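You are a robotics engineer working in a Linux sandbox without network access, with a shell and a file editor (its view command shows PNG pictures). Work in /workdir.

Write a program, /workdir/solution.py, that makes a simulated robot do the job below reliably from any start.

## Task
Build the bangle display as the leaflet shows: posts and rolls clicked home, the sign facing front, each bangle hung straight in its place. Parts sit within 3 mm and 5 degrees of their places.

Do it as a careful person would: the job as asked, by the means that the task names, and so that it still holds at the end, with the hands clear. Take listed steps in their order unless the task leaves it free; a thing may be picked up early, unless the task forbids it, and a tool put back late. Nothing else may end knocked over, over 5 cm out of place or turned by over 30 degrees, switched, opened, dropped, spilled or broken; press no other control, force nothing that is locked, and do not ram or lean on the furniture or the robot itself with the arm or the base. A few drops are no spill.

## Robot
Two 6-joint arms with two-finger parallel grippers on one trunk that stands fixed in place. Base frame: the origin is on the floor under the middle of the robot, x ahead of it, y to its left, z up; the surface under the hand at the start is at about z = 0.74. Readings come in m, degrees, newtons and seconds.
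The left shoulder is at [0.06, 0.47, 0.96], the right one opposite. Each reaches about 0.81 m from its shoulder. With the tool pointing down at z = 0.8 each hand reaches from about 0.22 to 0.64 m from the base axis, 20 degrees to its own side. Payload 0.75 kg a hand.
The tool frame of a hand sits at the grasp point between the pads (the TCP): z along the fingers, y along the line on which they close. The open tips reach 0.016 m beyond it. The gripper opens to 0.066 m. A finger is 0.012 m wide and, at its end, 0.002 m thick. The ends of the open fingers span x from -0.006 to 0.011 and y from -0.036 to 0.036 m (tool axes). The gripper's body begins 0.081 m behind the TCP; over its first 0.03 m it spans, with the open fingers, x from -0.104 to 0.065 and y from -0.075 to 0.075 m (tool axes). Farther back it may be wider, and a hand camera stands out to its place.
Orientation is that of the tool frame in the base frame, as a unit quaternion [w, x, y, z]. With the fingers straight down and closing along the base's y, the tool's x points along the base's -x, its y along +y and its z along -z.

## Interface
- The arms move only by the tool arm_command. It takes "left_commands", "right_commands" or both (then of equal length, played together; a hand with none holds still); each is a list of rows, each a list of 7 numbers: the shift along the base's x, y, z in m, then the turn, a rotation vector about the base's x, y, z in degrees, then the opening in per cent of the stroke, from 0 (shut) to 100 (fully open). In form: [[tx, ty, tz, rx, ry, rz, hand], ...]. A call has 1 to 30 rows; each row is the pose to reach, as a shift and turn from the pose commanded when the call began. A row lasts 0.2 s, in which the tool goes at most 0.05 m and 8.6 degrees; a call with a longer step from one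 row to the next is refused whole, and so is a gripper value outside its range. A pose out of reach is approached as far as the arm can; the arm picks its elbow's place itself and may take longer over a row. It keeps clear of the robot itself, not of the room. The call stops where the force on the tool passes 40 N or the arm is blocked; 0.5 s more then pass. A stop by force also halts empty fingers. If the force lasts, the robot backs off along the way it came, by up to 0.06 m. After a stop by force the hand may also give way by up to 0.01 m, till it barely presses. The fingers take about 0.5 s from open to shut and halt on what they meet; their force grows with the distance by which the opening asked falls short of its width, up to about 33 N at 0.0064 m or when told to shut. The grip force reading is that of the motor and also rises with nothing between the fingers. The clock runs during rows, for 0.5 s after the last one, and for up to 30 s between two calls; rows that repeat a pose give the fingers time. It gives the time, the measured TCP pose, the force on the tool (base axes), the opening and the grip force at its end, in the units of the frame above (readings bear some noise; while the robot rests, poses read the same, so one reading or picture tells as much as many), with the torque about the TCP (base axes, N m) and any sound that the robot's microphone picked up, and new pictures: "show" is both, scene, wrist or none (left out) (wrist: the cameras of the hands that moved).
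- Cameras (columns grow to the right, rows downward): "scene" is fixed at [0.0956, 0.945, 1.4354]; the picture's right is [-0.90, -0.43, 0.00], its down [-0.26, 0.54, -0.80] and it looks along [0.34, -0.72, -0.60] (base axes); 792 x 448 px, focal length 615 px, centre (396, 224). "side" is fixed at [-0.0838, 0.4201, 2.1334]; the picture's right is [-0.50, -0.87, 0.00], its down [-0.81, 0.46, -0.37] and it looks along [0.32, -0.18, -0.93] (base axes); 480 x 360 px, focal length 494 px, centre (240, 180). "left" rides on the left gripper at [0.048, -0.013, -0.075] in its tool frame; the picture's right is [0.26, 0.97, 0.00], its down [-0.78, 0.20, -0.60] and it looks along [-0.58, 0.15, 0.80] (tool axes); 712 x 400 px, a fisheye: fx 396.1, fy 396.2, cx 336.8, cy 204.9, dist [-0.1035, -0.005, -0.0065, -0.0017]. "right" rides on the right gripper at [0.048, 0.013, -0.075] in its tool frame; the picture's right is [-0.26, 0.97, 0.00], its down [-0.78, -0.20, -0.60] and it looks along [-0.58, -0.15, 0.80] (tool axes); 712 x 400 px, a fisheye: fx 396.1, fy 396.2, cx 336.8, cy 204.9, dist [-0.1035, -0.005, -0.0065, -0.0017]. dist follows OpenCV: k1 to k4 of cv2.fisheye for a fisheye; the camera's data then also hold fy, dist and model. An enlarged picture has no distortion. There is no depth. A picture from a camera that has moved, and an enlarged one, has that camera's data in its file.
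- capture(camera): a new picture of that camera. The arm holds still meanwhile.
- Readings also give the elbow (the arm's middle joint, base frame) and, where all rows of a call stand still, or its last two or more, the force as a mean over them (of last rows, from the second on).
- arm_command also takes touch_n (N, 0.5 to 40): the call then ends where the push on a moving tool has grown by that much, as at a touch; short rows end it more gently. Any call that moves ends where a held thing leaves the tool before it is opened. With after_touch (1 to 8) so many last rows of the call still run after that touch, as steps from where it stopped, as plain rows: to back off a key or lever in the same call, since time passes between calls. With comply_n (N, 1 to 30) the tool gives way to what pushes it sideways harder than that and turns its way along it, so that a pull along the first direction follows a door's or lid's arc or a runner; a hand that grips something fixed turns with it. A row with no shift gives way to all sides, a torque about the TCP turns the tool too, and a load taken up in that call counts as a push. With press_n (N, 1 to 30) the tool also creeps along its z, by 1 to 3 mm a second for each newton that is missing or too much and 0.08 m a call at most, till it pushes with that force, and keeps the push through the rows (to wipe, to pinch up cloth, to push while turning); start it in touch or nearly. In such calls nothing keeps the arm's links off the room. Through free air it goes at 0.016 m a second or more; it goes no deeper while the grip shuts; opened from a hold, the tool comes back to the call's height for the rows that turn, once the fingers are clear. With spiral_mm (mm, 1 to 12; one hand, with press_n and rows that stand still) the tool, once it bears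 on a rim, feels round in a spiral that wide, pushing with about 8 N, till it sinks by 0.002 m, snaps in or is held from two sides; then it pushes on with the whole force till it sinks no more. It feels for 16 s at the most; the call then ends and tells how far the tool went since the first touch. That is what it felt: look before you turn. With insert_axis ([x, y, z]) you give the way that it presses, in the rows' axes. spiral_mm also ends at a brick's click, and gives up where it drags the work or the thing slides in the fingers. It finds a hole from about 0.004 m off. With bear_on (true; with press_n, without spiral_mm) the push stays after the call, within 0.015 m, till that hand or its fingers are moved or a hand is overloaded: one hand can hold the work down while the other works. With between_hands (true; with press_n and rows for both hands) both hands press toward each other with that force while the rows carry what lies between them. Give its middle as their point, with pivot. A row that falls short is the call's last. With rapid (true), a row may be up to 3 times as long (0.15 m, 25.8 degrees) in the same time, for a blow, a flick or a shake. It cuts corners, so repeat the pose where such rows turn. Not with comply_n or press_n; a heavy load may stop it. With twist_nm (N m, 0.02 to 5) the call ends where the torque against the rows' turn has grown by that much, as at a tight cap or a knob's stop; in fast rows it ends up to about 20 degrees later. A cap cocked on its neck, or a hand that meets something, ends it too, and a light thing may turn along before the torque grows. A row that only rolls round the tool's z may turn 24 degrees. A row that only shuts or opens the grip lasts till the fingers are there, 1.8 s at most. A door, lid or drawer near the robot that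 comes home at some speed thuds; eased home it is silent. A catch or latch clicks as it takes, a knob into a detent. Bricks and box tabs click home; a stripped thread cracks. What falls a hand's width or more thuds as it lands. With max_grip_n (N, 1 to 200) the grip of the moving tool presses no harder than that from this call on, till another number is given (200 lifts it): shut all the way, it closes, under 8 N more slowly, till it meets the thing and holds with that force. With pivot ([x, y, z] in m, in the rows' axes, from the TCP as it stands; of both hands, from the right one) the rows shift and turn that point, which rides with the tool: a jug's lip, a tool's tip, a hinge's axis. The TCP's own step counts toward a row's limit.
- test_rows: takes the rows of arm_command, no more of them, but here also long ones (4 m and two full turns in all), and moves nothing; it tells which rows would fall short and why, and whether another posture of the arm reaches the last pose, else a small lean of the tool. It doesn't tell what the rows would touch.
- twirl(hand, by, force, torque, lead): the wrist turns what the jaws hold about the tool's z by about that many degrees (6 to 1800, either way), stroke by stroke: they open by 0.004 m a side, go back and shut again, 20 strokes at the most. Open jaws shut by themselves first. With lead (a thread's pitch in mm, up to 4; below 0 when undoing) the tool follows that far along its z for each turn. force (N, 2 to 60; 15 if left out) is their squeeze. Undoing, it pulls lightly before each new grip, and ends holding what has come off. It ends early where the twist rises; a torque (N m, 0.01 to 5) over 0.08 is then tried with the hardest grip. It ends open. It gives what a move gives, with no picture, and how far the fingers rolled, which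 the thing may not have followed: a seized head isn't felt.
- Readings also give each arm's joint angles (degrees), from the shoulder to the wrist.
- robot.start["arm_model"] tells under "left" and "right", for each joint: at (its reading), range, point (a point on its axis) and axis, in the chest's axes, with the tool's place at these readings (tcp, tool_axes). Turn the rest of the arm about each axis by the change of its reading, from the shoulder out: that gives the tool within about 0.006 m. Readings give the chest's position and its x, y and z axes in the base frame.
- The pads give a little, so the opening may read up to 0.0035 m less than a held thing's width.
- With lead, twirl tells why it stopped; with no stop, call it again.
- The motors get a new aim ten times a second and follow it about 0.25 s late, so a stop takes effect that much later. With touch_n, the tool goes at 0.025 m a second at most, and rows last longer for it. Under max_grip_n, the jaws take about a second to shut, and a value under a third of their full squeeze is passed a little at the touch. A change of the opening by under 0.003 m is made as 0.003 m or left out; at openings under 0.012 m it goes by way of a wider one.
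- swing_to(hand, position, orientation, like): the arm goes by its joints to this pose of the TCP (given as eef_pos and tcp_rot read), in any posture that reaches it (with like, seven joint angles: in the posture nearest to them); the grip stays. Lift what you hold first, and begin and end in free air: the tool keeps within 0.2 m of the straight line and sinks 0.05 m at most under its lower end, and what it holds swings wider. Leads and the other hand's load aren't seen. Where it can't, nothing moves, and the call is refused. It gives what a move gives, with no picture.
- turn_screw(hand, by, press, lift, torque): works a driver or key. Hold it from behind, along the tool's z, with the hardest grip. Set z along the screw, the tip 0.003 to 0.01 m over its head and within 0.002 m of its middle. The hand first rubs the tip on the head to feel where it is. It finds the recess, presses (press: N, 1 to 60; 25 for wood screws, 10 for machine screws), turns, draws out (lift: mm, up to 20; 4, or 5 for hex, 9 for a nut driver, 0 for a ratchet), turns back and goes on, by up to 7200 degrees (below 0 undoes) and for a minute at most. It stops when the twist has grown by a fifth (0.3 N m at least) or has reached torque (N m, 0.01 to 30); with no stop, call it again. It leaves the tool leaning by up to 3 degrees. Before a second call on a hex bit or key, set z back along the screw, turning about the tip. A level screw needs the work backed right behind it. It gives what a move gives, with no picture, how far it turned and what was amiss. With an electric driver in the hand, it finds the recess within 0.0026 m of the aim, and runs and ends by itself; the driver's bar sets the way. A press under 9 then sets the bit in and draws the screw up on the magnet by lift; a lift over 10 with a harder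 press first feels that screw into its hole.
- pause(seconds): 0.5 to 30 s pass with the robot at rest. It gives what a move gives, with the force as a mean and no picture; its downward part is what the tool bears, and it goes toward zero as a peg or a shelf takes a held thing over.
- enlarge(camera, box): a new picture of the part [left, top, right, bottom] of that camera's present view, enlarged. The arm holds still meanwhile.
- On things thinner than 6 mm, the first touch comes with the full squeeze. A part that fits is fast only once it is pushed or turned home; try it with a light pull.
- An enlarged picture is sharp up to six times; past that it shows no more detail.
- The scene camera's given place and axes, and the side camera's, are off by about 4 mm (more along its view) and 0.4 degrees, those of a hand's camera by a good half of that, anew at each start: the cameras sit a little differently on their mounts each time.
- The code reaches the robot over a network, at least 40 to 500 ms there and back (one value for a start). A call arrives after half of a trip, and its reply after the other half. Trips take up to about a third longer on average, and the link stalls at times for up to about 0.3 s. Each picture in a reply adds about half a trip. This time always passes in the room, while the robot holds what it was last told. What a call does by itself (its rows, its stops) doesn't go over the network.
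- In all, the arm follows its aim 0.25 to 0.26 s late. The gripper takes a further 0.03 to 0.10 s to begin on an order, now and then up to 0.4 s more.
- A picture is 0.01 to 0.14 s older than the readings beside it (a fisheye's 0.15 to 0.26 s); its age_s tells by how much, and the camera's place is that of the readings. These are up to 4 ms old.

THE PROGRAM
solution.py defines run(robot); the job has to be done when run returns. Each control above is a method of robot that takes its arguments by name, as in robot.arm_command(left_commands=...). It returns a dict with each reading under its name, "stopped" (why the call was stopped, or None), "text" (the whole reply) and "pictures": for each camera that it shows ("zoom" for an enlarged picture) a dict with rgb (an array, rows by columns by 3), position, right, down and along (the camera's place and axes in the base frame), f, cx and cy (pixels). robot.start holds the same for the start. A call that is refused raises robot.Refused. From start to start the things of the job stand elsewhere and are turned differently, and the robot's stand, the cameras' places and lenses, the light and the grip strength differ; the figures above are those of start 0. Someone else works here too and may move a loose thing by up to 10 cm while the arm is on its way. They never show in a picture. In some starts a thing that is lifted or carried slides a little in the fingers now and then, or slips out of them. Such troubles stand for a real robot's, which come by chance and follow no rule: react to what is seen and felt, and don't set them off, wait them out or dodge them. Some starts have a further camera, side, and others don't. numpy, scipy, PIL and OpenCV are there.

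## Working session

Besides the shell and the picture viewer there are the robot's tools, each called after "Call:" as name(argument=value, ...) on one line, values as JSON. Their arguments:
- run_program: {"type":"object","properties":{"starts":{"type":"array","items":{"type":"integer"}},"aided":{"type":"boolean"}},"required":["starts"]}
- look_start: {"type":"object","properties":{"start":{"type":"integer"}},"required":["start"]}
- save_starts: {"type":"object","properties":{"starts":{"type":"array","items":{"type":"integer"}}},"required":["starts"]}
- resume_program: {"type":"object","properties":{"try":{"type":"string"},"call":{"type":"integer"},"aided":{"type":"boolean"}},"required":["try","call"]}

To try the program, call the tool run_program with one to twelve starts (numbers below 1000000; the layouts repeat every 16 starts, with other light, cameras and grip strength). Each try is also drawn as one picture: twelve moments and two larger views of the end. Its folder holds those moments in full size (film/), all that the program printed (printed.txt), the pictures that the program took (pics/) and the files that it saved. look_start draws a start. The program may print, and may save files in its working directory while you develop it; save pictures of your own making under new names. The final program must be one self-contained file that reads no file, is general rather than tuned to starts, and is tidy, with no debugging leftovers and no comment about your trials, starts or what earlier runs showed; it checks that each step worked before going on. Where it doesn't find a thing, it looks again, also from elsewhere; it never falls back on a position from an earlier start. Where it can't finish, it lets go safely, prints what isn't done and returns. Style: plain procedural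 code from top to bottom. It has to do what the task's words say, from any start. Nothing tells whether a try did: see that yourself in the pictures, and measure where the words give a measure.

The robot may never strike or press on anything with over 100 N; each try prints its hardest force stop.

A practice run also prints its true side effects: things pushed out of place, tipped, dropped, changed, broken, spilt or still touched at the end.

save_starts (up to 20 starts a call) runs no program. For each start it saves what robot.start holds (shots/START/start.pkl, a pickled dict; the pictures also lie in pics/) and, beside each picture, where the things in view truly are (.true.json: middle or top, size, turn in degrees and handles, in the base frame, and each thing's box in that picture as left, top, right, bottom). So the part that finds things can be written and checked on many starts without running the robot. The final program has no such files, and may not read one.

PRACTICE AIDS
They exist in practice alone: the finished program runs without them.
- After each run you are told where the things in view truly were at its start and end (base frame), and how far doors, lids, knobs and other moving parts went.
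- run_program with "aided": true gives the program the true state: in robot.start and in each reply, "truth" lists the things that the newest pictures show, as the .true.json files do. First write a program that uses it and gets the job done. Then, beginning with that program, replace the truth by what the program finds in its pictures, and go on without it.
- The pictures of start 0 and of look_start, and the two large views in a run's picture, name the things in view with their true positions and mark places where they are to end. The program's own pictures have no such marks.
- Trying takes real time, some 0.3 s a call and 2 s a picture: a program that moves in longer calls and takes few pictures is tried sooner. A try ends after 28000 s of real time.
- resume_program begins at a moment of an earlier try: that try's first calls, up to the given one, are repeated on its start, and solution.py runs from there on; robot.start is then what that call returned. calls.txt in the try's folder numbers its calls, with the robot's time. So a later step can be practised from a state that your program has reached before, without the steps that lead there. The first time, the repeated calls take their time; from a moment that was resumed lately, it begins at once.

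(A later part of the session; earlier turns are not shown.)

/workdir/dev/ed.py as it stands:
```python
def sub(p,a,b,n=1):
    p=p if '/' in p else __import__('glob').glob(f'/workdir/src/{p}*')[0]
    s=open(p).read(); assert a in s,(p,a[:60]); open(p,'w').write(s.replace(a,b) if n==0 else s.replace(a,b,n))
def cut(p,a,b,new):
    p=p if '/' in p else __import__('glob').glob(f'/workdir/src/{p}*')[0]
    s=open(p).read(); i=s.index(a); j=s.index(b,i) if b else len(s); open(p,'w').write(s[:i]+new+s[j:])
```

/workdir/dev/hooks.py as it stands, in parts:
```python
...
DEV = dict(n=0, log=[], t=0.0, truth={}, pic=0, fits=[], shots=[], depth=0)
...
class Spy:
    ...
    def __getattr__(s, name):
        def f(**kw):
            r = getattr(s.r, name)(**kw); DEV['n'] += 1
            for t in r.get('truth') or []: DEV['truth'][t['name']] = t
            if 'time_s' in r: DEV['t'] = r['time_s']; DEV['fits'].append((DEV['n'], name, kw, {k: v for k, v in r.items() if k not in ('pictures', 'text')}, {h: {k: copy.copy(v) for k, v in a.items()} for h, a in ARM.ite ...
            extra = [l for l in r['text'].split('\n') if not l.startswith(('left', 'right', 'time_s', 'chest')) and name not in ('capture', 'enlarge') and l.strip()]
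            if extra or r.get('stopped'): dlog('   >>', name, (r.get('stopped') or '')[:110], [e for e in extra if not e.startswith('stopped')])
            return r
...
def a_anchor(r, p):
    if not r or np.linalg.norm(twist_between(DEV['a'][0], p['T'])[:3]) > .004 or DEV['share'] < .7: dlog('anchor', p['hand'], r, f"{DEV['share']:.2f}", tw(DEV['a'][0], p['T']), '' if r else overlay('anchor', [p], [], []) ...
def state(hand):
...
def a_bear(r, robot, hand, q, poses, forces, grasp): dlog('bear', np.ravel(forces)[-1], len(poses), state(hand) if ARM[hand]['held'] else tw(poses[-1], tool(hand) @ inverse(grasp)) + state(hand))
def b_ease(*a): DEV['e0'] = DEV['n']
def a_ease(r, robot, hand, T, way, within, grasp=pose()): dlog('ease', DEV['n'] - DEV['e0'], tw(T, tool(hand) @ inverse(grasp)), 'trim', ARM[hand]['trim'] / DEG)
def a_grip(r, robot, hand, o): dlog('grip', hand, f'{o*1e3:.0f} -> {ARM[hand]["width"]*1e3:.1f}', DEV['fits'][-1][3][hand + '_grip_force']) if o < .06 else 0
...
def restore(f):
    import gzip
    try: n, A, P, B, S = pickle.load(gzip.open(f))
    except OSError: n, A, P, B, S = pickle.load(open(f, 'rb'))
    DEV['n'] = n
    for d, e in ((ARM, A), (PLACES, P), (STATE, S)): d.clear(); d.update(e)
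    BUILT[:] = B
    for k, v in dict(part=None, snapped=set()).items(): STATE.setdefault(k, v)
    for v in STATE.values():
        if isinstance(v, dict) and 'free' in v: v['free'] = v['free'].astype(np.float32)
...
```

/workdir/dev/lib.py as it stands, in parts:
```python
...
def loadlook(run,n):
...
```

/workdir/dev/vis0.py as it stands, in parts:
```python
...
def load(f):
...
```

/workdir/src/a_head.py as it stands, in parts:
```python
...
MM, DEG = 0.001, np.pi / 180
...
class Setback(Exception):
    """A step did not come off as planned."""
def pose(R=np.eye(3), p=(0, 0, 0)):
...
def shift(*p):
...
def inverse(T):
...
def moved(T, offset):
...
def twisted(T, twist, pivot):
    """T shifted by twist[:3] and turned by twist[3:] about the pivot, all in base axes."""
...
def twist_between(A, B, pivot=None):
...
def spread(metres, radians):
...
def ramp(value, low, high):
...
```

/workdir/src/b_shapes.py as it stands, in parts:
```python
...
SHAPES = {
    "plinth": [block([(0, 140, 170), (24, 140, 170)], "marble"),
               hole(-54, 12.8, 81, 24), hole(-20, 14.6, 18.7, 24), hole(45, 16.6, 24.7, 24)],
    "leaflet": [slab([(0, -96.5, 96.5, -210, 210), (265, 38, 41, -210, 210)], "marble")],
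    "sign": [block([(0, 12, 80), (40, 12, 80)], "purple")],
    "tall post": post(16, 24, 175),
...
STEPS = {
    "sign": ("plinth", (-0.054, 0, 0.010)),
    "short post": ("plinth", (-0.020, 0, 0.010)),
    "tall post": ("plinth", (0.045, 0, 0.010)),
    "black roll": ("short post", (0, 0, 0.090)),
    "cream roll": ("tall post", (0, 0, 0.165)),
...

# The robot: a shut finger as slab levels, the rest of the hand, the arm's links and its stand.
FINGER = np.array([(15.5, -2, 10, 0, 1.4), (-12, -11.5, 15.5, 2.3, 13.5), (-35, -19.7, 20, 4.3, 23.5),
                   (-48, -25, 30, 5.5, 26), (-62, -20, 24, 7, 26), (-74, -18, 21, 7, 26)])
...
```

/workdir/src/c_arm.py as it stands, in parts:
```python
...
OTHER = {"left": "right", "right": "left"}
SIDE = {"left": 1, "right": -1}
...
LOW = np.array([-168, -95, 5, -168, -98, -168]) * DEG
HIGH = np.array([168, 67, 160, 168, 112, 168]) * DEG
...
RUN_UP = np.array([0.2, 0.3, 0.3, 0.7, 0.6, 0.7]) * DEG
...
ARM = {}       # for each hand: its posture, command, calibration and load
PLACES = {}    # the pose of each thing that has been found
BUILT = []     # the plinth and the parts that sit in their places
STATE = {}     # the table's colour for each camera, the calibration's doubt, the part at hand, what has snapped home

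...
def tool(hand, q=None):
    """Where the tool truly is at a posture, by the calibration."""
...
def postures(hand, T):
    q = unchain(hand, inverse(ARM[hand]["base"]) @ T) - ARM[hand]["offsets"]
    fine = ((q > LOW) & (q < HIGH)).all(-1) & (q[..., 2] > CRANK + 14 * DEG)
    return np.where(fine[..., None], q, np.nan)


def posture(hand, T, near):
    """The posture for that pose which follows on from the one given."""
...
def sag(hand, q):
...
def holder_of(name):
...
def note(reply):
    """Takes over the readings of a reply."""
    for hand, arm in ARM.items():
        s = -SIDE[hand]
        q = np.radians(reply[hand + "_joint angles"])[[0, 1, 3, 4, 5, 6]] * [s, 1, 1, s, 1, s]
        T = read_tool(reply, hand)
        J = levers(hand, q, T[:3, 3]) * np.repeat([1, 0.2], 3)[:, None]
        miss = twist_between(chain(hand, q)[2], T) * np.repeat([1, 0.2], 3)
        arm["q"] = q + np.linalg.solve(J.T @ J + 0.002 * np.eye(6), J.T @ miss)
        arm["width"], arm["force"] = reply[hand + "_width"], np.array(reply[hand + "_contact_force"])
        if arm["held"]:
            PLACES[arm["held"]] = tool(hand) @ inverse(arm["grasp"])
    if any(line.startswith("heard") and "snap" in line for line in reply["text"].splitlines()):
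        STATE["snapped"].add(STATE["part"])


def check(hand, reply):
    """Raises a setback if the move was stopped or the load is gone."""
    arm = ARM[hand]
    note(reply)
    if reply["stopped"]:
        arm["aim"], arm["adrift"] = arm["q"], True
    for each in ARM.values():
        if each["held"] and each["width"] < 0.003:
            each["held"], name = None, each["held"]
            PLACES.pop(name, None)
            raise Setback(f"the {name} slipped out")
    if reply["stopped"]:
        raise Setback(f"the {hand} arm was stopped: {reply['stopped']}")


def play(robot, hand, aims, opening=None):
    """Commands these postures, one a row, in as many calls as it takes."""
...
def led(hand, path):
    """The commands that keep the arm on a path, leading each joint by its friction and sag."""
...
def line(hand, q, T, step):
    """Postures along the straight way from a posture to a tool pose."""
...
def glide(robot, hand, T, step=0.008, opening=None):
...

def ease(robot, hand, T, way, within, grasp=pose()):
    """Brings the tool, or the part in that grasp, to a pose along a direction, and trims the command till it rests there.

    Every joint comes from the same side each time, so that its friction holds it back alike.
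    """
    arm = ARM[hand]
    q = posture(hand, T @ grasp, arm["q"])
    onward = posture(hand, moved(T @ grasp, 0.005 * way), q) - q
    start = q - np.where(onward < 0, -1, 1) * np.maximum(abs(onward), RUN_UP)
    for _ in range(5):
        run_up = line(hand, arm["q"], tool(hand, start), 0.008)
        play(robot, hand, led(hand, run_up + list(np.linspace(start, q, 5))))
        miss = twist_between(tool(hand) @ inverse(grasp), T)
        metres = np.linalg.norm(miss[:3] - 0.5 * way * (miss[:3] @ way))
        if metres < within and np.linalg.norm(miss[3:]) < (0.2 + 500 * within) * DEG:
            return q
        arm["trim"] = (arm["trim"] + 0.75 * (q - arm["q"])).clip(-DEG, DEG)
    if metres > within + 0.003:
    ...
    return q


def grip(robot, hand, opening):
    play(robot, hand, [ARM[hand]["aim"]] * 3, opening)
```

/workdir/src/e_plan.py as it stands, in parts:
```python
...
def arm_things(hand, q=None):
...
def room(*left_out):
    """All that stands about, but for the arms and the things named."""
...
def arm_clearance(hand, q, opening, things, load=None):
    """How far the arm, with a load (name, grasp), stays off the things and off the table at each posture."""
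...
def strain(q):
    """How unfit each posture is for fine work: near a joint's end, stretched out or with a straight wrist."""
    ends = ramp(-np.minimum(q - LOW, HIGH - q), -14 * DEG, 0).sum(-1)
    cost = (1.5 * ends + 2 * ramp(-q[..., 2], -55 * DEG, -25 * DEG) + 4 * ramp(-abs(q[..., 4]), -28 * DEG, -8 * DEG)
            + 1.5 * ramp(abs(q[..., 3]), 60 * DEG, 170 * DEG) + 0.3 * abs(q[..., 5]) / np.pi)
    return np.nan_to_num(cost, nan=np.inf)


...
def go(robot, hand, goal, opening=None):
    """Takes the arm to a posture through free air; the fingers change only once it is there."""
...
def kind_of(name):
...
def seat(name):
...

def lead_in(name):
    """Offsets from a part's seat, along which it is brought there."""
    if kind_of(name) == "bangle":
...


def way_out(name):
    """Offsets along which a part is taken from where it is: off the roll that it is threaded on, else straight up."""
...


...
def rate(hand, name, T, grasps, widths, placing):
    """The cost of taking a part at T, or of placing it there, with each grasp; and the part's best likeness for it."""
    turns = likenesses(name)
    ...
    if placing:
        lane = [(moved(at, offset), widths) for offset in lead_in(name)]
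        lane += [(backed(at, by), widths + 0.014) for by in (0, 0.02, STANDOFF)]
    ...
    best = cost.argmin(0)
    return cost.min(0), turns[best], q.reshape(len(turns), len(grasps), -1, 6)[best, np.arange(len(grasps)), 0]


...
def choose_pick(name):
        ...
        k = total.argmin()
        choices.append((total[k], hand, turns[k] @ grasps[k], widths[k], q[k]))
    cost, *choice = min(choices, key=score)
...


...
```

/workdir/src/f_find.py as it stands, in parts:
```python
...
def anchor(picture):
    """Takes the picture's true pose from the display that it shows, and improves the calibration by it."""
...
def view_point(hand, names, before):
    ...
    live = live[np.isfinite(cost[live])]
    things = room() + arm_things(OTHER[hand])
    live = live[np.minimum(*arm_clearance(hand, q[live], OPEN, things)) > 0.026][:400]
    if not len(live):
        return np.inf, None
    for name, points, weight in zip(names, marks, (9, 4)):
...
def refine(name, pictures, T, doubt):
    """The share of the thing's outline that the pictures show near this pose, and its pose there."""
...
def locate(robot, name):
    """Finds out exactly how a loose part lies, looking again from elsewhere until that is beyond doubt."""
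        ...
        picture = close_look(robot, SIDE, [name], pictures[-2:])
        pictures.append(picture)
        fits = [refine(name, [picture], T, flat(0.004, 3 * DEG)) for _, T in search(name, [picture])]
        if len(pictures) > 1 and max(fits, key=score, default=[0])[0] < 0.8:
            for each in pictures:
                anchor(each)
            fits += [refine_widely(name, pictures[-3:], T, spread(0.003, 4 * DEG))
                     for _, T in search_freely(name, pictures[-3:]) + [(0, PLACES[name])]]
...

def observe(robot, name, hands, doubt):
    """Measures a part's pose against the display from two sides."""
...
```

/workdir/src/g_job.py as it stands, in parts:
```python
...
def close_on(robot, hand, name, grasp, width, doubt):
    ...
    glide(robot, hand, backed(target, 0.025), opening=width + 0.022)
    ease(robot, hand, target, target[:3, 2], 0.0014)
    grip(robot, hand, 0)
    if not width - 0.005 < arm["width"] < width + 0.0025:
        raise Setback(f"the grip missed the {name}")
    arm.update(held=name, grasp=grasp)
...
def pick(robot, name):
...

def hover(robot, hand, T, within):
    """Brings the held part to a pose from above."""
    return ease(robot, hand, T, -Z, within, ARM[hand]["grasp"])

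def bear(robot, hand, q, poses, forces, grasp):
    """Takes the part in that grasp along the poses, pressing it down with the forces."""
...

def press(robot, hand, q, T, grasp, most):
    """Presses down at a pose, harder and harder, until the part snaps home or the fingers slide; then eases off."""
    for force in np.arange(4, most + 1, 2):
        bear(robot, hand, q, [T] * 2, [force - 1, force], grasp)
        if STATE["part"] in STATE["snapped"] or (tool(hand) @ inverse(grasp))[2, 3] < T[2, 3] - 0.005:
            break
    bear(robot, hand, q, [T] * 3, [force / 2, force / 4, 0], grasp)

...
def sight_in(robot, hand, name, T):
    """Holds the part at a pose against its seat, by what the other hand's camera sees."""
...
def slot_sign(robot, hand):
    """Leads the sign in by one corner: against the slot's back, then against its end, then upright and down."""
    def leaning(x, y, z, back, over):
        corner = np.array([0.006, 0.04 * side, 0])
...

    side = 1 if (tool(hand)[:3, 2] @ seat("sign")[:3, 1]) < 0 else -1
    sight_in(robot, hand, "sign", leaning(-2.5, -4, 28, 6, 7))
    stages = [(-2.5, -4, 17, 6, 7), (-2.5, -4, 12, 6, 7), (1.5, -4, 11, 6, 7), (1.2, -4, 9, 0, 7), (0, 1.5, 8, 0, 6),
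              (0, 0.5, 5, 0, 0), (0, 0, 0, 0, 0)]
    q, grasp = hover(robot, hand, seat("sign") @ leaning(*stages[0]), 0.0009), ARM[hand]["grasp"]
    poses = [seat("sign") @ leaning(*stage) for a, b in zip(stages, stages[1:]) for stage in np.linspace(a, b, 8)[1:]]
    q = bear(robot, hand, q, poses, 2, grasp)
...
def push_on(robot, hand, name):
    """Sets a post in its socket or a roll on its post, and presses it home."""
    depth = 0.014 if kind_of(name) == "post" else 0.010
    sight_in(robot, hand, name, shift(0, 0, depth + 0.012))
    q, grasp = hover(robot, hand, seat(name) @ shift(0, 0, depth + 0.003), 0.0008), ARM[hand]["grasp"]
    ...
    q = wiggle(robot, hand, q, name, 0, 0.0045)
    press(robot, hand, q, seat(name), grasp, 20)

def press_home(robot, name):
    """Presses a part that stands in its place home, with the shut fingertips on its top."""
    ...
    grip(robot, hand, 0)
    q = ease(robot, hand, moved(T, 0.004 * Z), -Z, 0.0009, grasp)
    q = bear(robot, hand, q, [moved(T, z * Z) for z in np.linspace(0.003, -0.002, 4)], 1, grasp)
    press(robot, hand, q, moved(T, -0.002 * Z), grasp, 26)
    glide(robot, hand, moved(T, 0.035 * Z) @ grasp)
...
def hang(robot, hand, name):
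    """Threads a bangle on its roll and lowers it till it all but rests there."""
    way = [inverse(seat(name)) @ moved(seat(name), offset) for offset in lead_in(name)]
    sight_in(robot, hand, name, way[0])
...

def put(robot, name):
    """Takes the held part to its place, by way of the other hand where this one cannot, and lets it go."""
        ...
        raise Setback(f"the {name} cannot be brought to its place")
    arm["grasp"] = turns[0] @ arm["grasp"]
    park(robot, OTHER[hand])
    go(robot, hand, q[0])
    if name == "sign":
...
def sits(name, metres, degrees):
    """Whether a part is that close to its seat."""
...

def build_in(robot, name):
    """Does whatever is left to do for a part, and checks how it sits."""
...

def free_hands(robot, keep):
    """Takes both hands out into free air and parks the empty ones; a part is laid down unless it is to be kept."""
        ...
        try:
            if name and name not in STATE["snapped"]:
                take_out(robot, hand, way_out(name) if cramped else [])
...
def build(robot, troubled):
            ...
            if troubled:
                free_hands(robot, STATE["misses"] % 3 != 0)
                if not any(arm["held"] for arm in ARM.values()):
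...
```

```bash
cd /workdir && sed -i "s/not l.startswith(('left', 'right', 'time_s', 'chest'))/not l.startswith(('left', 'right', 'time_s', 'chest', 'stops so'))/" dev/hooks.py; dev/lg 012_start11 21 145 "anchor|found|locate |grip|survey|free_h"; dev/lg 012_start11 241 275 "anchor|found|locate |grip|survey|free_h"; dev/lg 012_start11 375 448 "anchor|found|locate |grip|survey|free_h|refine blue bangle [23] 0.[345]"
```

```text
 21 left [0.25 -0. -0.04 -1.51 0.42 -0.67] [2.23 0.91 3.45]mm [-0.04 0.04 0.04]deg
 21 right [-0.13 -0.24 -0.2 0.96 0.05 -1.21] [0.15 -1.52 4.09]mm [0.04 -0.01 -0.02]deg
 21 build_in sign t=53
 24 located sign [446. 84. 763.] err [2. 1. 3.] z [-0.02 -0.01 1.] o024_001
 24 pick sign t=66
 24 choice left z [0.14 -0.44 -0.89] y [-0.96 -0.26 -0.02] at [0. 9. 38.] [-38. 32. 98. -29. 30. -119.]
 28 refine sign 1 1.00 [-4.03 -1.62 -0.41]mm [-0.73 2.68 0.12]deg o028_002
 30 ease 1 [0.74 -0.37 -0.22]mm [-0.23 0.09 0.02]deg trim [0. 0. 0. 0. 0. 0.]
 32 put sign t=90
 34 ease 1 [-0.59 0.1 -0.92]mm [0.12 -0.15 0.01]deg trim [0. 0. 0. 0. 0. 0.]
 38 refine sign 2 0.99 [2.2 2.98 -2.88]mm [0.94 -1.08 1.21]deg o038_003
 38 observed sign [-0.55 0.35 27.59]mm [-5.87 4.81 1.25]deg truth ([0.551, 0.051, 0.797], -89.0, 9)
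 39 ease 1 [-0.31 -0.34 0.02]mm [-0.28 0.18 0.18]deg trim [0. 0. 0. 0. 0. 0.]
 43 refine sign 2 0.92 [-0.09 -1.16 1.17]mm [-0.43 -1.13 -0.33]deg o043_004
 43 observed sign [-3.13 -4.18 32.14]mm [-7.6 5.22 -0.28]deg truth ([0.55, 0.048, 0.801], -90.0, 11)
 43 SETBACK a pose is out of reach
 45 build_in sign t=134
 45 put sign t=134
 46 SETBACK a pose is out of reach
 46 build_in sign t=136
 46 put sign t=136
 47 SETBACK a pose is out of reach
 47 set_down sign t=137
 50 let_go left t=148
 72 build_in sign t=198
 79 located sign [583. 385. 750.] err [-1. -1. 4.] z [-0.64 0.76 -0.02] o079_007
 79 pick sign t=224
 79 choice left z [0.02 -0.02 -1.] y [-0.64 0.76 -0.02] at [10. 4. 20.] [-9. 45. 70. 1. 63. -48.]
 82 refine sign 1 0.98 [0.63 -0.22 0.19]mm [0.39 0.67 0.02]deg o082_008
 85 ease 2 [0.47 -0.21 -0.47]mm [0.1 -0.08 0.29]deg trim [-0. 0.13 0.01 -0.03 0.34 -0.15]
 87 put sign t=246
 87 pass_on sign t=246
 91 refine sign 1 1.00 [4. 1.91 -0.23]mm [0.63 0.02 -0.04]deg o091_009
 94 ease 2 [0.55 -0.15 0.85]mm [-0.1 -0.02 0.01]deg trim [-0.07 -0.31 0.2 0.05 0.31 0.07]
 95 let_go left t=270
 99 pass_on sign t=281
103 refine sign 1 0.99 [-0.11 -4.8 -2.78]mm [0.32 -0.2 -0.07]deg o103_010
105 ease 1 [0.36 0.63 0.24]mm [-0.26 0.22 -0.11]deg trim [0. 0. 0. 0. 0. 0.]
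106 let_go right t=305
113 ease 1 [1.75 0.38 1.31]mm [-0.15 0.06 0.21]deg trim [0. 0. 0. 0. 0. 0.]
119 refine sign 2 0.83 [1.37 -0.4 -2.45]mm [0.74 -1.44 0.46]deg o119_011
119 observed sign [2.51 -3.1 31.74]mm [-6.49 4.1 0.46]deg truth ([0.555, 0.049, 0.8], -90.0, 9)
121 ease 2 [0.15 0.36 -0.53]mm [0.16 0.26 -0.02]deg trim [-0.04 -0.14 0.51 -0.08 -0.11 0.03]
126 refine sign 2 0.93 [-0.09 0.04 -0.1]mm [-0.25 0.2 -0.03]deg o126_012
126 observed sign [-0.24 -3.1 32.69]mm [-7.24 6.24 0.14]deg truth ([0.553, 0.049, 0.802], -90.0, 11)
130 ease 4 [0.15 0.66 -1.14]mm [0.02 -0.16 0.]deg trim [0.02 -0.09 0.61 -0.16 -0.14 0.17]
132 bear 2 42 part-seat [0.51 1.53 1.18]mm [0.58 -0.73 -0.35]deg F[-7.1 4.3 5.8] w10.9
133 bear 0 5 part-seat [0.65 0.64 1.1]mm [-0.2 -0.28 -0.26]deg F[-5. 5.1 4.2] w10.9
133 let_go left t=389
143 refine sign 2 0.91 [0. 0.21 0.58]mm [0.16 0.19 0.05]deg o143_013
143 observed sign [-0.23 0.38 0.58]mm [0.16 0.19 0.06]deg truth ([0.551, 0.05, 0.77], -90.0, 0)
143 build_in short post t=421
145 located short post [539. 207. 747.] err [2. -0. 0.] z [0.27 0.96 0.] o145_014
145 pick short post t=425
145 choice left z [-0.06 -0.23 -0.97] y [-0.96 0.27 0.] at [-10. 0. 66.] [-21. 47. 68. -14. 64. -88.]
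241 refine tall post 2 0.98 [0.06 0.47 0.8]mm [0. 0. 0.55]deg o241_023
241 observed tall post [-0.02 0.52 0.8]mm [0. 0. 0.55]deg truth ([0.65, 0.05, 0.838], -90.0, 0)
241 build_in black roll t=679
243 located black roll [714. 241. 760.] err [2. 0. 1.] z [0. -0. 1.] o243_024
243 pick black roll t=683
243 choice left z [0.41 -0.35 -0.84] y [0.84 -0.21 0.5] at [-5. 24. 33.] [-13. 56. 54. -20. 43. 108.]
247 refine black roll 1 0.99 [-0.24 -0.41 -0.47]mm [-0.02 -0.14 -0.2]deg o247_025
248 SETBACK a pose is out of reach
268 build_in black roll t=743
270 located black roll [714. 241. 760.] err [2. -0. 1.] z [0. -0. 1.] o270_028
270 pick black roll t=751
270 choice left z [0.41 -0.35 -0.84] y [0.84 -0.2 0.5] at [-5. 24. 33.] [-13. 56. 54. -20. 43. 108.]
273 refine black roll 1 0.98 [-0.75 -0.2 -0.4]mm [-0.05 -0.05 -0.33]deg o273_029
274 SETBACK a pose is out of reach
375 refine cream roll 2 0.96 [0.22 -0.06 0.13]mm [-0.15 -0.12 0.67]deg o375_037
375 observed cream roll [0.1 0.2 0.13]mm [-0.15 -0.12 0.67]deg truth ([0.65, 0.05, 0.934], -89.0, 0)
375 build_in blue bangle t=1018
384 located blue bangle [433. 179. 747.] err [3. -3. 2.] z [0.91 0.42 -0.] o384_057
384 pick blue bangle t=1051
384 choice left z [0. -0.01 -1.] y [0.58 0.82 -0.01] at [14. 11. 31.] [-34. 36. 88. 1. 56. 2.]
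386 refine blue bangle 1 0.68 [-0.37 1.51 -0.93]mm [0.21 0.4 -0.01]deg o386_058
389 ease 2 [-0.23 0.13 -0.15]mm [-0.09 -0.04 0.29]deg trim [-0.06 -0.01 0.15 -0. 0.09 -0.11]
391 put blue bangle t=1070
391 pass_on blue bangle t=1070
395 refine blue bangle 1 0.67 [0.57 1.09 1.67]mm [0.61 0.43 -0.21]deg o395_059
398 ease 2 [0.63 0.26 0.18]mm [0.26 -0.34 -0.05]deg trim [-0.16 -0.06 -0.31 0.08 0.09 -0.19]
399 let_go left t=1096
407 ease 1 [0.04 0.46 0.13]mm [-0.14 0.03 0.01]deg trim [0. 0. 0. 0. 0. 0.]
411 refine blue bangle 2 0.70 [-0.32 -2.36 -1.16]mm [-2.77 0.02 -3.87]deg o411_060
411 observed blue bangle [1.12 -60.1 10.81]mm [-2.79 -0.18 -4.06]deg truth ([0.588, -0.057, 0.86], 176.0, 92)
412 ease 1 [-0.23 -0.02 -0.09]mm [0.12 -0.15 -0.12]deg trim [0. 0. 0. 0. 0. 0.]
415 refine blue bangle 2 0.69 [0.63 -0.49 -0.78]mm [0.05 0. -0.49]deg o415_061
415 observed blue bangle [1.33 -58.12 10.74]mm [0.21 -0.31 -0.62]deg truth ([0.588, -0.054, 0.861], 179.0, 90)
416 ease 1 [-0.32 0.65 0.47]mm [0.01 -0.04 0.34]deg trim [0. 0. 0. 0. 0. 0.]
417 >> arm_command ['heard: pop']
418 >> arm_command ['heard: snap']
422 SETBACK something holds the right hand back
422 let_go left t=1165
426 let_go right t=1178
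448 build_in blue bangle t=1232
```

```bash
cd /workdir && cat > dev/t4.py <<'E'
exec(open('/workdir/dev/lib.py').read())
R=pickle.load(open('runs/012_start11/replies.pkl','rb'))
c=loadlook('012_start11',415)
for (n,name,kw,r,_),(n2,_,_,_,A) in zip(R,R[1:]):
    if 414<=n<=422:
        for h in A: ARM[h].update(A[h])
        q=ARM['right']['q']
        print(n,q/DEG,(ARM['right']['aim']+sag('right',q)-q)/DEG,r['right_contact_force'],'other',arm_clearance('right',q[None],.0096,arm_things('left'))[0]*1e3,'room',[(k,round(1e3*arm_clearance('right',q[None],.0096,[(SHAPES[k],PLACES[k])],('blue bangle',ARM['right']['grasp']))[0][0],1)) for k in ('black roll','cream roll','tall post')], twist_between(seat('blue bangle'),tool('right')@inverse(ARM['right']['grasp']))[:3]*1e3)
print(tool('right'))
c=loadlook('012_start11',43); print(ARM['left']['q']/DEG, ARM['left']['offsets']/DEG)
c=loadlook('012_start11',247); print(ARM['left']['q']/DEG)
E
python3 dev/t4.py
```

```text
414 [ 43.04  43.93  95.39  12.85 -37.46  -5.02] [-0.29  0.52 -0.29 -0.37  0.15  0.5 ] [-2.6, -1.8, 3.0] other [23.81] room [('black roll', np.float64(24.5)), ('cream roll', np.float64(30.0)), ('tall post', np.float64(30.0))] [  1.37 -58.12  10.74]
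416 [ 42.78  43.46  95.85  11.02 -36.94  -3.86] [-0.18  0.79 -0.57  0.47 -0.23 -0.06] [-3.9, -2.9, 3.1] other [23.78] room [('black roll', np.float64(25.0)), ('cream roll', np.float64(30.0)), ('tall post', np.float64(30.0))] [ -0.46 -57.35  11.47]
417 [ 45.93  49.08  83.74  22.86 -31.5  -13.62] [ 2.23  0.63 -0.66  0.44  0.07 -0.49] [-4.6, -11.0, 2.8] other [-6.48] room [('black roll', np.float64(-2.6)), ('cream roll', np.float64(30.0)), ('tall post', np.float64(30.0))] [ 15.03 -18.51   8.24]
418 [ 46.04  49.78  83.37  22.64 -32.47 -13.25] [ 1.6   0.73 -0.51 -0.11  0.09  0.3 ] [-2.8, -8.9, 3.9] other [-7.62] room [('black roll', np.float64(-2.3)), ('cream roll', np.float64(30.0)), ('tall post', np.float64(30.0))] [ 15.42 -17.39   6.19]
419 [ 46.07  49.68  83.6   22.72 -32.14 -13.09] [ 2.57  0.82 -0.73 -0.13 -0.01  0.11] [-0.7, -9.1, 1.9] other [-7.58] room [('black roll', np.float64(-1.7)), ('cream roll', np.float64(30.0)), ('tall post', np.float64(30.0))] [ 14.25 -17.69   4.26]
420 [ 46.18  49.87  83.3   23.33 -32.09 -13.64] [ 2.46  0.71 -0.59 -0.72 -0.08  0.5 ] [-1.9, -9.8, 3.2] other [-8.07] room [('black roll', np.float64(-2.4)), ('cream roll', np.float64(30.0)), ('tall post', np.float64(30.0))] [ 14.59 -17.11   3.74]
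421 [ 46.11  49.79  83.36  22.81 -31.83 -13.55] [ 2.53  0.72 -0.59 -0.65 -0.41  0.65] [-0.8, -8.8, 1.2] other [-7.83] room [('black roll', np.float64(-2.2)), ('cream roll', np.float64(30.0)), ('tall post', np.float64(30.0))] [ 14.25 -16.66   3.65]
422 [ 46.12  49.76  83.7   22.48 -32.4  -13.11] [ 2.52  0.74 -0.92 -0.38 -0.09  0.4 ] [-1.3, -8.5, 1.2] other [-7.62] room [('black roll', np.float64(-1.8)), ('cream roll', np.float64(30.0)), ('tall post', np.float64(30.0))] [ 13.58 -17.36   3.71]
[[-0.2  -0.54  0.82  0.56]
 [-0.08  0.84  0.53 -0.02]
 [-0.98  0.04 -0.22  0.86]
 [ 0.    0.    0.    1.  ]]
[ -30.29   65.49   34.93  -35.5    70.31 -110.16] [ 0.27 -0.03 -0.03 -1.49  0.46 -0.61]
[-12.55  55.59  53.9  -20.13  42.36 107.91]
```

```bash
cd /workdir && cat > dev/tr.py <<'E'
import sys,glob,pickle,json,re,os
run=glob.glob(f'/workdir/runs/{sys.argv[1]}*')[0]; names=sys.argv[2].split(',')
fs=sorted(glob.glob(run+'/pics/*.true.json')); print(len(fs))
R=pickle.load(open(run+'/replies.pkl','rb')); last={}
for n,name,kw,r,_ in R:
    for t in r.get('truth') or []:
        if any(k in t['name'] for k in names):
            v=(t['centre'],t['yaw'],t['tilt'])
            if v!=last.get(t['name']): print(n,t['name'],*v); last[t['name']]=v
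E
python3 dev/tr.py 012_start3 blue,green,orange | tail -32; python3 dev/tr.py 012_start0 blue | tail
```

```text
368 orange bangle [0.436, 0.046, 0.854] 0.0 90
370 orange bangle [0.436, 0.045, 0.854] 0.0 90
373 orange bangle [0.436, 0.047, 0.85] 0.0 90
374 orange bangle [0.435, 0.047, 0.849] 0.0 90
396 green bangle [0.398, 0.38, 0.745] -165.0 0
397 green bangle [0.399, 0.379, 0.786] -165.0 0
398 green bangle [0.295, 0.036, 0.965] -144.0 85
399 green bangle [0.294, 0.036, 0.965] -144.0 85
400 green bangle [0.294, 0.036, 0.966] -144.0 85
404 green bangle [0.294, 0.036, 0.966] -143.0 86
405 green bangle [0.294, 0.036, 0.965] -143.0 86
406 green bangle [0.293, 0.036, 0.965] -143.0 86
407 green bangle [0.293, 0.036, 0.963] -142.0 86
410 green bangle [0.506, -0.091, 1.083] 13.0 74
411 green bangle [0.5, -0.108, 0.932] -8.0 91
412 green bangle [0.5, -0.108, 0.934] -7.0 90
413 green bangle [0.5, -0.107, 0.934] -7.0 90
415 green bangle [0.5, -0.107, 0.934] -8.0 90
417 green bangle [0.501, -0.105, 0.935] 0.0 90
419 green bangle [0.501, -0.104, 0.936] 0.0 90
422 green bangle [0.501, -0.106, 0.935] 0.0 90
423 green bangle [0.501, -0.048, 0.934] 0.0 90
424 green bangle [0.502, -0.048, 0.928] -1.0 90
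425 green bangle [0.502, -0.047, 0.929] -1.0 90
427 green bangle [0.501, -0.047, 0.929] -1.0 90
429 green bangle [0.501, -0.048, 0.925] -1.0 90
430 green bangle [0.501, -0.049, 0.925] -2.0 90
431 green bangle [0.5, -0.047, 0.925] -1.0 90
432 green bangle [0.499, -0.049, 0.926] -2.0 90
433 green bangle [0.501, -0.05, 0.925] -2.0 90
434 green bangle [0.501, -0.049, 0.925] -2.0 90
711 blue bangle [0.435, -0.048, 0.849] 176.0 90
308 blue bangle [0.435, 0.047, 0.859] 3.0 91
309 blue bangle [0.436, 0.048, 0.86] 3.0 91
311 blue bangle [0.437, 0.048, 0.86] 3.0 91
314 blue bangle [0.436, 0.047, 0.86] 1.0 90
315 blue bangle [0.435, 0.104, 0.86] 1.0 91
316 blue bangle [0.435, 0.104, 0.855] 1.0 90
317 blue bangle [0.436, 0.105, 0.855] 1.0 90
320 blue bangle [0.436, 0.105, 0.855] 2.0 90
323 blue bangle [0.435, 0.104, 0.85] 1.0 90
324 blue bangle [0.435, 0.103, 0.85] 1.0 90
```

```bash
cd /workdir && python3 dev/tr.py 012_start3 blue | tail -9; python3 dev/tr.py 012_start3 pink | tail -6; dev/lg 012_start3 425 443 ">>"; sed -n '705,712p' runs/012_start3/calls.txt
```

```text
318 blue bangle [0.436, -0.104, 0.859] -180.0 91
321 blue bangle [0.434, -0.104, 0.859] -180.0 90
322 blue bangle [0.435, -0.047, 0.859] -180.0 90
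323 blue bangle [0.435, -0.047, 0.854] -180.0 90
324 blue bangle [0.436, -0.046, 0.855] -180.0 91
327 blue bangle [0.436, -0.045, 0.855] -180.0 91
330 blue bangle [0.436, -0.047, 0.849] 180.0 90
331 blue bangle [0.435, -0.047, 0.849] 180.0 90
711 blue bangle [0.435, -0.048, 0.849] 176.0 90
558 pink bangle [0.501, 0.105, 0.936] -180.0 90
559 pink bangle [0.5, 0.047, 0.934] 180.0 90
560 pink bangle [0.499, 0.045, 0.93] 180.0 90
562 pink bangle [0.499, 0.044, 0.93] -180.0 90
564 pink bangle [0.5, 0.047, 0.926] 179.0 91
565 pink bangle [0.499, 0.046, 0.924] 180.0 90
428 refine green bangle 2 0.84 [0.33 -0.36 0.39]mm [0.01 0.01 -1.09]deg o428_116
428 observed green bangle [1.32 0.9 5.37]mm [0.31 -0.12 -1.09]deg truth ([0.501, -0.047, 0.929], -1.0, 90)
433 ease 5 [0.86 -1.22 -0.14]mm [-0.07 0.01 -0.24]deg trim [0.04 -0.01 0.07 -0.23 0.13 0.22]
433 let_go right t=1306
434 grip right 26 -> 25.5 0.0
443 refine green bangle 2 0.76 [0.2 -1.82 0.62]mm [-0.45 0. -1.8]deg o443_117
443 observed green bangle [0.22 -1.85 0.62]mm [-0.45 0. -1.81]deg truth ([0.501, -0.049, 0.925], -2.0, 90)
443 build_in pink bangle t=1332
443 locate pink bangle t=1332
705 2098.7 s arm_command
706 2098.9 s capture
707 2101.9 s arm_command
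708 2102.1 s capture
709 2105.9 s arm_command
710 2106.2 s capture
711 2113.6 s arm_command
712 2113.9 s enlarge
```

```bash
cd /workdir && python3 - <<'E'
exec(open('dev/ed.py').read())
cut('c','''    if any(line.startswith("heard")''','''def check(''','''    sounds = " ".join(line for line in reply["text"].splitlines() if line.startswith("heard"))
    STATE["snaps"] += sounds.count("snap") - sounds.count("pop")


''')
sub('c',"what has snapped home","how many fits have snapped")
cut('c','def ease(','def grip(','''def ease(robot, hand, T, way, within, short=0.0, grasp=pose()):
    """Brings the tool, or the part in that grasp, to a pose along a direction.

    The command is trimmed that far short of the pose, where nothing touches yet. Every joint comes
    from the same side each time, so that its friction holds it back alike.
    """
    arm, stop = ARM[hand], moved(T, -short * way)
    q = posture(hand, stop @ grasp, arm["q"])
    onward = posture(hand, moved(stop @ grasp, 0.005 * way), q) - q
    start = q - np.where(onward < 0, -1, 1) * np.maximum(abs(onward), RUN_UP)
    for _ in range(6):
        run_up = line(hand, arm["q"], tool(hand, start), 0.008)
        play(robot, hand, led(hand, run_up + list(np.linspace(start, q, 5))))
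        miss = twist_between(tool(hand) @ inverse(grasp), stop)
        metres = np.linalg.norm(miss[:3] - 0.3 * way * (miss[:3] @ way))
        if metres < within and np.linalg.norm(miss[3:]) < (0.2 + 500 * within) * DEG:
            break
        arm["trim"] = (arm["trim"] + 0.7 * (q - arm["q"])).clip(-DEG, DEG)
    if metres > within + 0.003:
        raise Setback(f"something holds the {hand} hand back")
    if short:
        path = line(hand, q, T @ grasp, 0.002)
        play(robot, hand, led(hand, path))
        return path[-1]
    return q


''')
sub('c','CRANK + 14 * DEG','CRANK + 10 * DEG')
cut('e','''    ends = ramp(''','''    return np.nan_to_num(cost''','''    room_left = np.minimum(q - LOW, HIGH - q) / DEG
    cost = ((np.interp(room_left, (0, 6, 14), (8, 1, 0))).sum(-1) + np.interp(q[..., 2] / DEG, (28, 42, 58), (12, 1, 0))
            + np.interp(abs(q[..., 4]) / DEG, (8, 28), (4, 0)) + np.interp(abs(q[..., 3]) / DEG, (60, 170), (0, 1.5))
            + 0.3 * abs(q[..., 5]) / np.pi)
''')
cut('e','def lead_in(','def way_out(','''def leaning(side, x, y, z, back, over):
    """The sign against its seat: its lowest corner shifted by so many mm, the rest leant back and over it."""
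    corner = np.array([0.006, 0.04 * side, 0])
    return twisted(pose(), np.r_[np.array([x, y * side, z]) * MM, -side * over * DEG, back * DEG, 0], corner)


def lead_in(name):
    """Poses against a part's seat, through which it is brought there."""
    if kind_of(name) == "bangle":
        return [shift(0, y * np.sign(STEPS[name][1][1]), 0.011) for y in (0.058, 0.028, 0)] + [pose()]
    if name == "sign":
        return [shift(0, 0, 0.05)] + [leaning(side, -2.5, -4, z, 6, 7) for side in (-1, 1) for z in (28, 12)] + [pose()]
    return [shift(0, 0, z) for z in (0.05, 0.033, 0.017, 0)]


''')
sub('e','''[(moved(at, offset), widths) for offset in lead_in(name)]''','''[(T @ step @ inverse(T) @ at, widths) for step in lead_in(name)]''')
sub('e','''-1, 6)[best, np.arange(len(grasps)), 0]''','''-1, 6)[best, np.arange(len(grasps))]''')
sub('e','widths[k], q[k]))','widths[k], q[k, 0]))')
sub('e','''and the part's best likeness for it."""''','''its best likeness and postures."""''')
sub('f','''    things = room() + arm_things(OTHER[hand])
    live =''','''    things = room() + arm_things(OTHER[hand])
    for ahead in STATE["lane"] if ARM[OTHER[hand]]["held"] else []:
        things += arm_things(OTHER[hand], ahead)
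    live =''')
sub('f','''        pictures.append(picture)
        fits = [refine(name, [picture]''','''        pictures.append(picture)
        anchor(picture)
        fits = [refine(name, [picture]''')
sub('f','''            for each in pictures:
                anchor(each)
''','')
sub('g','ease(robot, hand, target, target[:3, 2], 0.0014)','ease(robot, hand, target, target[:3, 2], 0.0014, 0.007)')
sub('g','''def hover(robot, hand, T, within):
    """Brings the held part to a pose from above."""
    return ease(robot, hand, T, -Z, within, ARM[hand]["grasp"])''','''def hover(robot, hand, T, within, short=0.0):
    """Brings the held part to a pose from above."""
    return ease(robot, hand, T, -Z, within, short, ARM[hand]["grasp"])''')
sub('g','''def press(robot, hand, q, T, grasp, most):
    """Presses down at a pose, harder and harder, until the part snaps home or the fingers slide; then eases off."""
    for force in np.arange(4, most + 1, 2):
        bear(robot, hand, q, [T] * 2, [force - 1, force], grasp)
        if STATE["part"] in STATE["snapped"] or (tool(hand) @ inverse(grasp))[2, 3] < T[2, 3] - 0.005:
            break
''','''def press(robot, hand, q, T, grasp, most, snaps):
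    """Presses down at a pose, harder and harder, until there are more snaps or the fingers slide; then eases off."""
    for force in np.arange(4, most + 1, 2):
        if STATE["snaps"] > snaps or (tool(hand) @ inverse(grasp))[2, 3] < T[2, 3] - 0.005:
            break
        bear(robot, hand, q, [T] * 2, [force - 1, force], grasp)
''')
cut('g','''    def leaning(''','''    side = 1 if''','')
sub('g','leaning(-2.5, -4, 28','leaning(side, -2.5, -4, 28'); sub('g','leaning(*stages[0])','leaning(side, *stages[0])'); sub('g','leaning(*stage) for a, b in zip(stages, stages[1:]) for','leaning(side, *stage)\n             for a, b in zip(stages, stages[1:]) for')
sub('g','''    depth = 0.014 if kind_of(name) == "post" else 0.010
''','''    depth, snaps = 0.014 if kind_of(name) == "post" else 0.010, STATE["snaps"]
''')
sub('g','seat(name), grasp, 20)','seat(name), grasp, 20, snaps)')
sub('g','-Z, 0.0009, grasp)','-Z, 0.0009, grasp=grasp)')
sub('g','''    grip(robot, hand, 0)
    q = ease''','''    grip(robot, hand, 0)
    snaps = STATE["snaps"]
    q = ease''')
sub('g','grasp, 26)','grasp, 26, snaps)')
cut('g','''    way = [inverse(seat(name))''','def put(','''    way = lead_in(name)
    sight_in(robot, hand, name, way[0])
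    glide(robot, hand, seat(name) @ way[0] @ ARM[hand]["grasp"], 0.006)
    glide(robot, hand, seat(name) @ way[2] @ ARM[hand]["grasp"], 0.006)
    sight_in(robot, hand, name, shift(0, 0, 0.006))
    hover(robot, hand, seat(name), 0.0008, 0.004)


''')
sub('g','''    arm["grasp"] = turns[0] @ arm["grasp"]
''','''    arm["grasp"], STATE["lane"] = turns[0] @ arm["grasp"], q[0]
''')
sub('g','go(robot, hand, q[0])','go(robot, hand, q[0, 0])')
cut('g','def build_in(','def free_hands(','''def is_home(name):
    """Whether as many fits have snapped as there are up to this part."""
    return name in FITS and STATE["snaps"] > FITS.index(name)


def press_all_home(robot, last):
    """Presses on the tops of the posts and rolls up to that one, as long as a snap is missing."""
    fits = FITS[:FITS.index(last) + 1]
    for name in fits[::-1]:
        if not is_home(last) and name not in [STEPS[each][0] for each in fits]:
            press_home(robot, name)
    if not is_home(last):
        raise Setback("a fit has not snapped home")


def build_in(robot, name):
    """Does whatever is left to do for a part, and checks how it sits."""
    limits = (0.006, 8) if name in FITS else (0.0022, 3.5)
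    if not holder_of(name) and not is_home(name):
        locate(robot, name)
        if not sits(name, *limits):
            pick(robot, name)
    if holder_of(name):
        put(robot, name)
    if is_home(name):
        PLACES[name] = seat(name)
    observe(robot, name, SIDE, spread(0.002, 2 * DEG))
    if not sits(name, *limits):
        raise Setback(f"the {name} sits badly")
    if name in FITS and not is_home(name):
        press_all_home(robot, name)
        observe(robot, name, SIDE, spread(0.002, 2 * DEG))
    BUILT.append(name)


def check_all(robot):
    """Looks once more at the parts that only rest in their places, and takes one that is off from those built."""
    press_all_home(robot, FITS[-1])
    for name in [name for name in STEPS if name not in FITS and name != BUILT[-1]]:
        BUILT.remove(name)
        STATE["part"] = name
        observe(robot, name, SIDE, spread(0.002, 2 * DEG))
        if not sits(name, 0.0026, 4.2):
            raise Setback(f"the {name} has shifted")
        BUILT.append(name)


''')
sub('g','name and name not in STATE["snapped"]','name and not is_home(name)')
sub('g','snapped=set())','snaps=0)')
sub('g','STATE["misses"] % 3 != 0','STATE["misses"] % 2 == 1')
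sub('b','''
# The robot:''','''FITS = ["short post", "tall post", "black roll", "cream roll"]    # the parts that snap home

# The robot:''')
sub('dev/hooks.py','within, grasp=pose()): dlog','within, short=0, grasp=pose()): dlog')
sub('dev/hooks.py','def b_ease(*a)','def b_ease(*a, **k)')
sub('dev/hooks.py','dict(part=None, snapped=set())','dict(part=None, snaps=len(set(B) & set(FITS)))')
sub('dev/hooks.py',"    if not r or np.linalg.norm(twist_between(DEV['a'][0], p['T'])[:3]) > .004 or DEV['share'] < .7:","    if DEV['share'] > 0 and (not r or np.linalg.norm(twist_between(DEV['a'][0], p['T'])[:3]) > .004 or DEV['share'] < .7):")
E
dev/mk; cat dev/plan_test.py
```

```text
exec(open('dev/lib.py').read())
import time
def init():
    for h in SIDE: ARM[h]=dict(q=PARK[h].copy(),offsets=np.zeros(6),base=pose(),width=OPEN,held=None,grasp=None,opening=OPEN)
    PLACES.clear(); STATE.update(misses=0)
if __name__=='__main__':
  for s in map(int,sys.argv[1:]):
    init(); th=truth(s)
    for n,t in th.items():
        if n=='leaflet': PLACES[n]=pose(turn(Z*(t['yaw']+90)*DEG),np.array(t['centre'])*[1,1,0]+Z*.74); continue
        m={'marble plinth':'plinth','name sign':'sign'}.get(n,n); Ts=true_pose(t); PLACES[m]=Ts[0]
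        if 'post' in n: PLACES[m]=max(Ts,key=lambda T:T[1,2]*(1 if 'short' in n else -1))
    print('== start',s,PLACES['plinth'][:2,3])
    for n in STEPS:
        t0=time.time(); txt=''
        try:
            h,g,w,q=choose_pick(n); T=PLACES[n]@g; txt=f'pick {h[0]} z{T[:3,2]} q{(q/DEG).round().astype(int)} at{(g[:3,3]*1e3).round()}'; ARM[h].update(grasp=g,width=w)
            for k in range(3):
                c,tu,q=rate(h,n,seat(n),g[None],np.array([w]),True)
                if np.isfinite(c[0]) and c[0]<6: break
                g,w,qa,qb=choose_pass(n,h); ARM[h]['width']=OPEN; h=OTHER[h]; ARM[h].update(grasp=g,width=w); txt+=f' PASS({c[0]:.1f})'
            T=seat(n)@tu[0]@g; txt+=f' | place {h[0]} c{c[0]:.1f} z{T[:3,2]} y{T[:3,1]} at{((T[:3,3]-seat(n)[:3,3])*1e3).round()} q{(q[0]/DEG).round().astype(int)}'; ARM[h]['width']=OPEN
        except Setback as e: txt+=' FAIL '+str(e)
        PLACES[n]=seat(n); print(n[:7].ljust(7),txt.replace('  ',' '),'%.1fs'%(time.time()-t0))
```

```bash
cd /workdir && ls && wc -l src/*.py dev/*.py && cat dev/mk && nproc && free -g
```

```text
dev
pics
runs
shots
solution.py
src
start0
   103 src/a_head.py
   145 src/b_shapes.py
   221 src/c_arm.py
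   252 src/d_vision.py
   319 src/e_plan.py
   479 src/f_find.py
   353 src/g_job.py
    19 dev/an1.py
     3 dev/an10.py
    24 dev/an11.py
    10 dev/an12.py
    41 dev/an13.py
    27 dev/an14.py
    28 dev/an15.py
    11 dev/an16.py
    12 dev/an17.py
    25 dev/an2.py
    21 dev/an3.py
    26 dev/an4.py
    33 dev/an5.py
    14 dev/an6.py
    31 dev/an7.py
     9 dev/an8.py
     9 dev/an9.py
     6 dev/ed.py
    47 dev/ex1.py
    32 dev/ex2.py
    22 dev/ex3.py
    19 dev/ex4.py
    31 dev/exlib.py
   113 dev/hooks.py
    27 dev/kin0.py
    55 dev/lib.py
    24 dev/plan_test.py
    28 dev/rect.py
    21 dev/t1.py
    13 dev/t2.py
    11 dev/t3.py
    11 dev/t4.py
     9 dev/tr.py
    83 dev/vis0.py
  2767 total
#!/bin/bash
cd /workdir; cat src/*.py dev/hooks.py "$@" > solution.py; python3 -c "exec(open('solution.py').read())"
2
               total        used        free      shared  buff/cache   available
Mem:               3           0           3           0           0           3
Swap:              0           0           0
```

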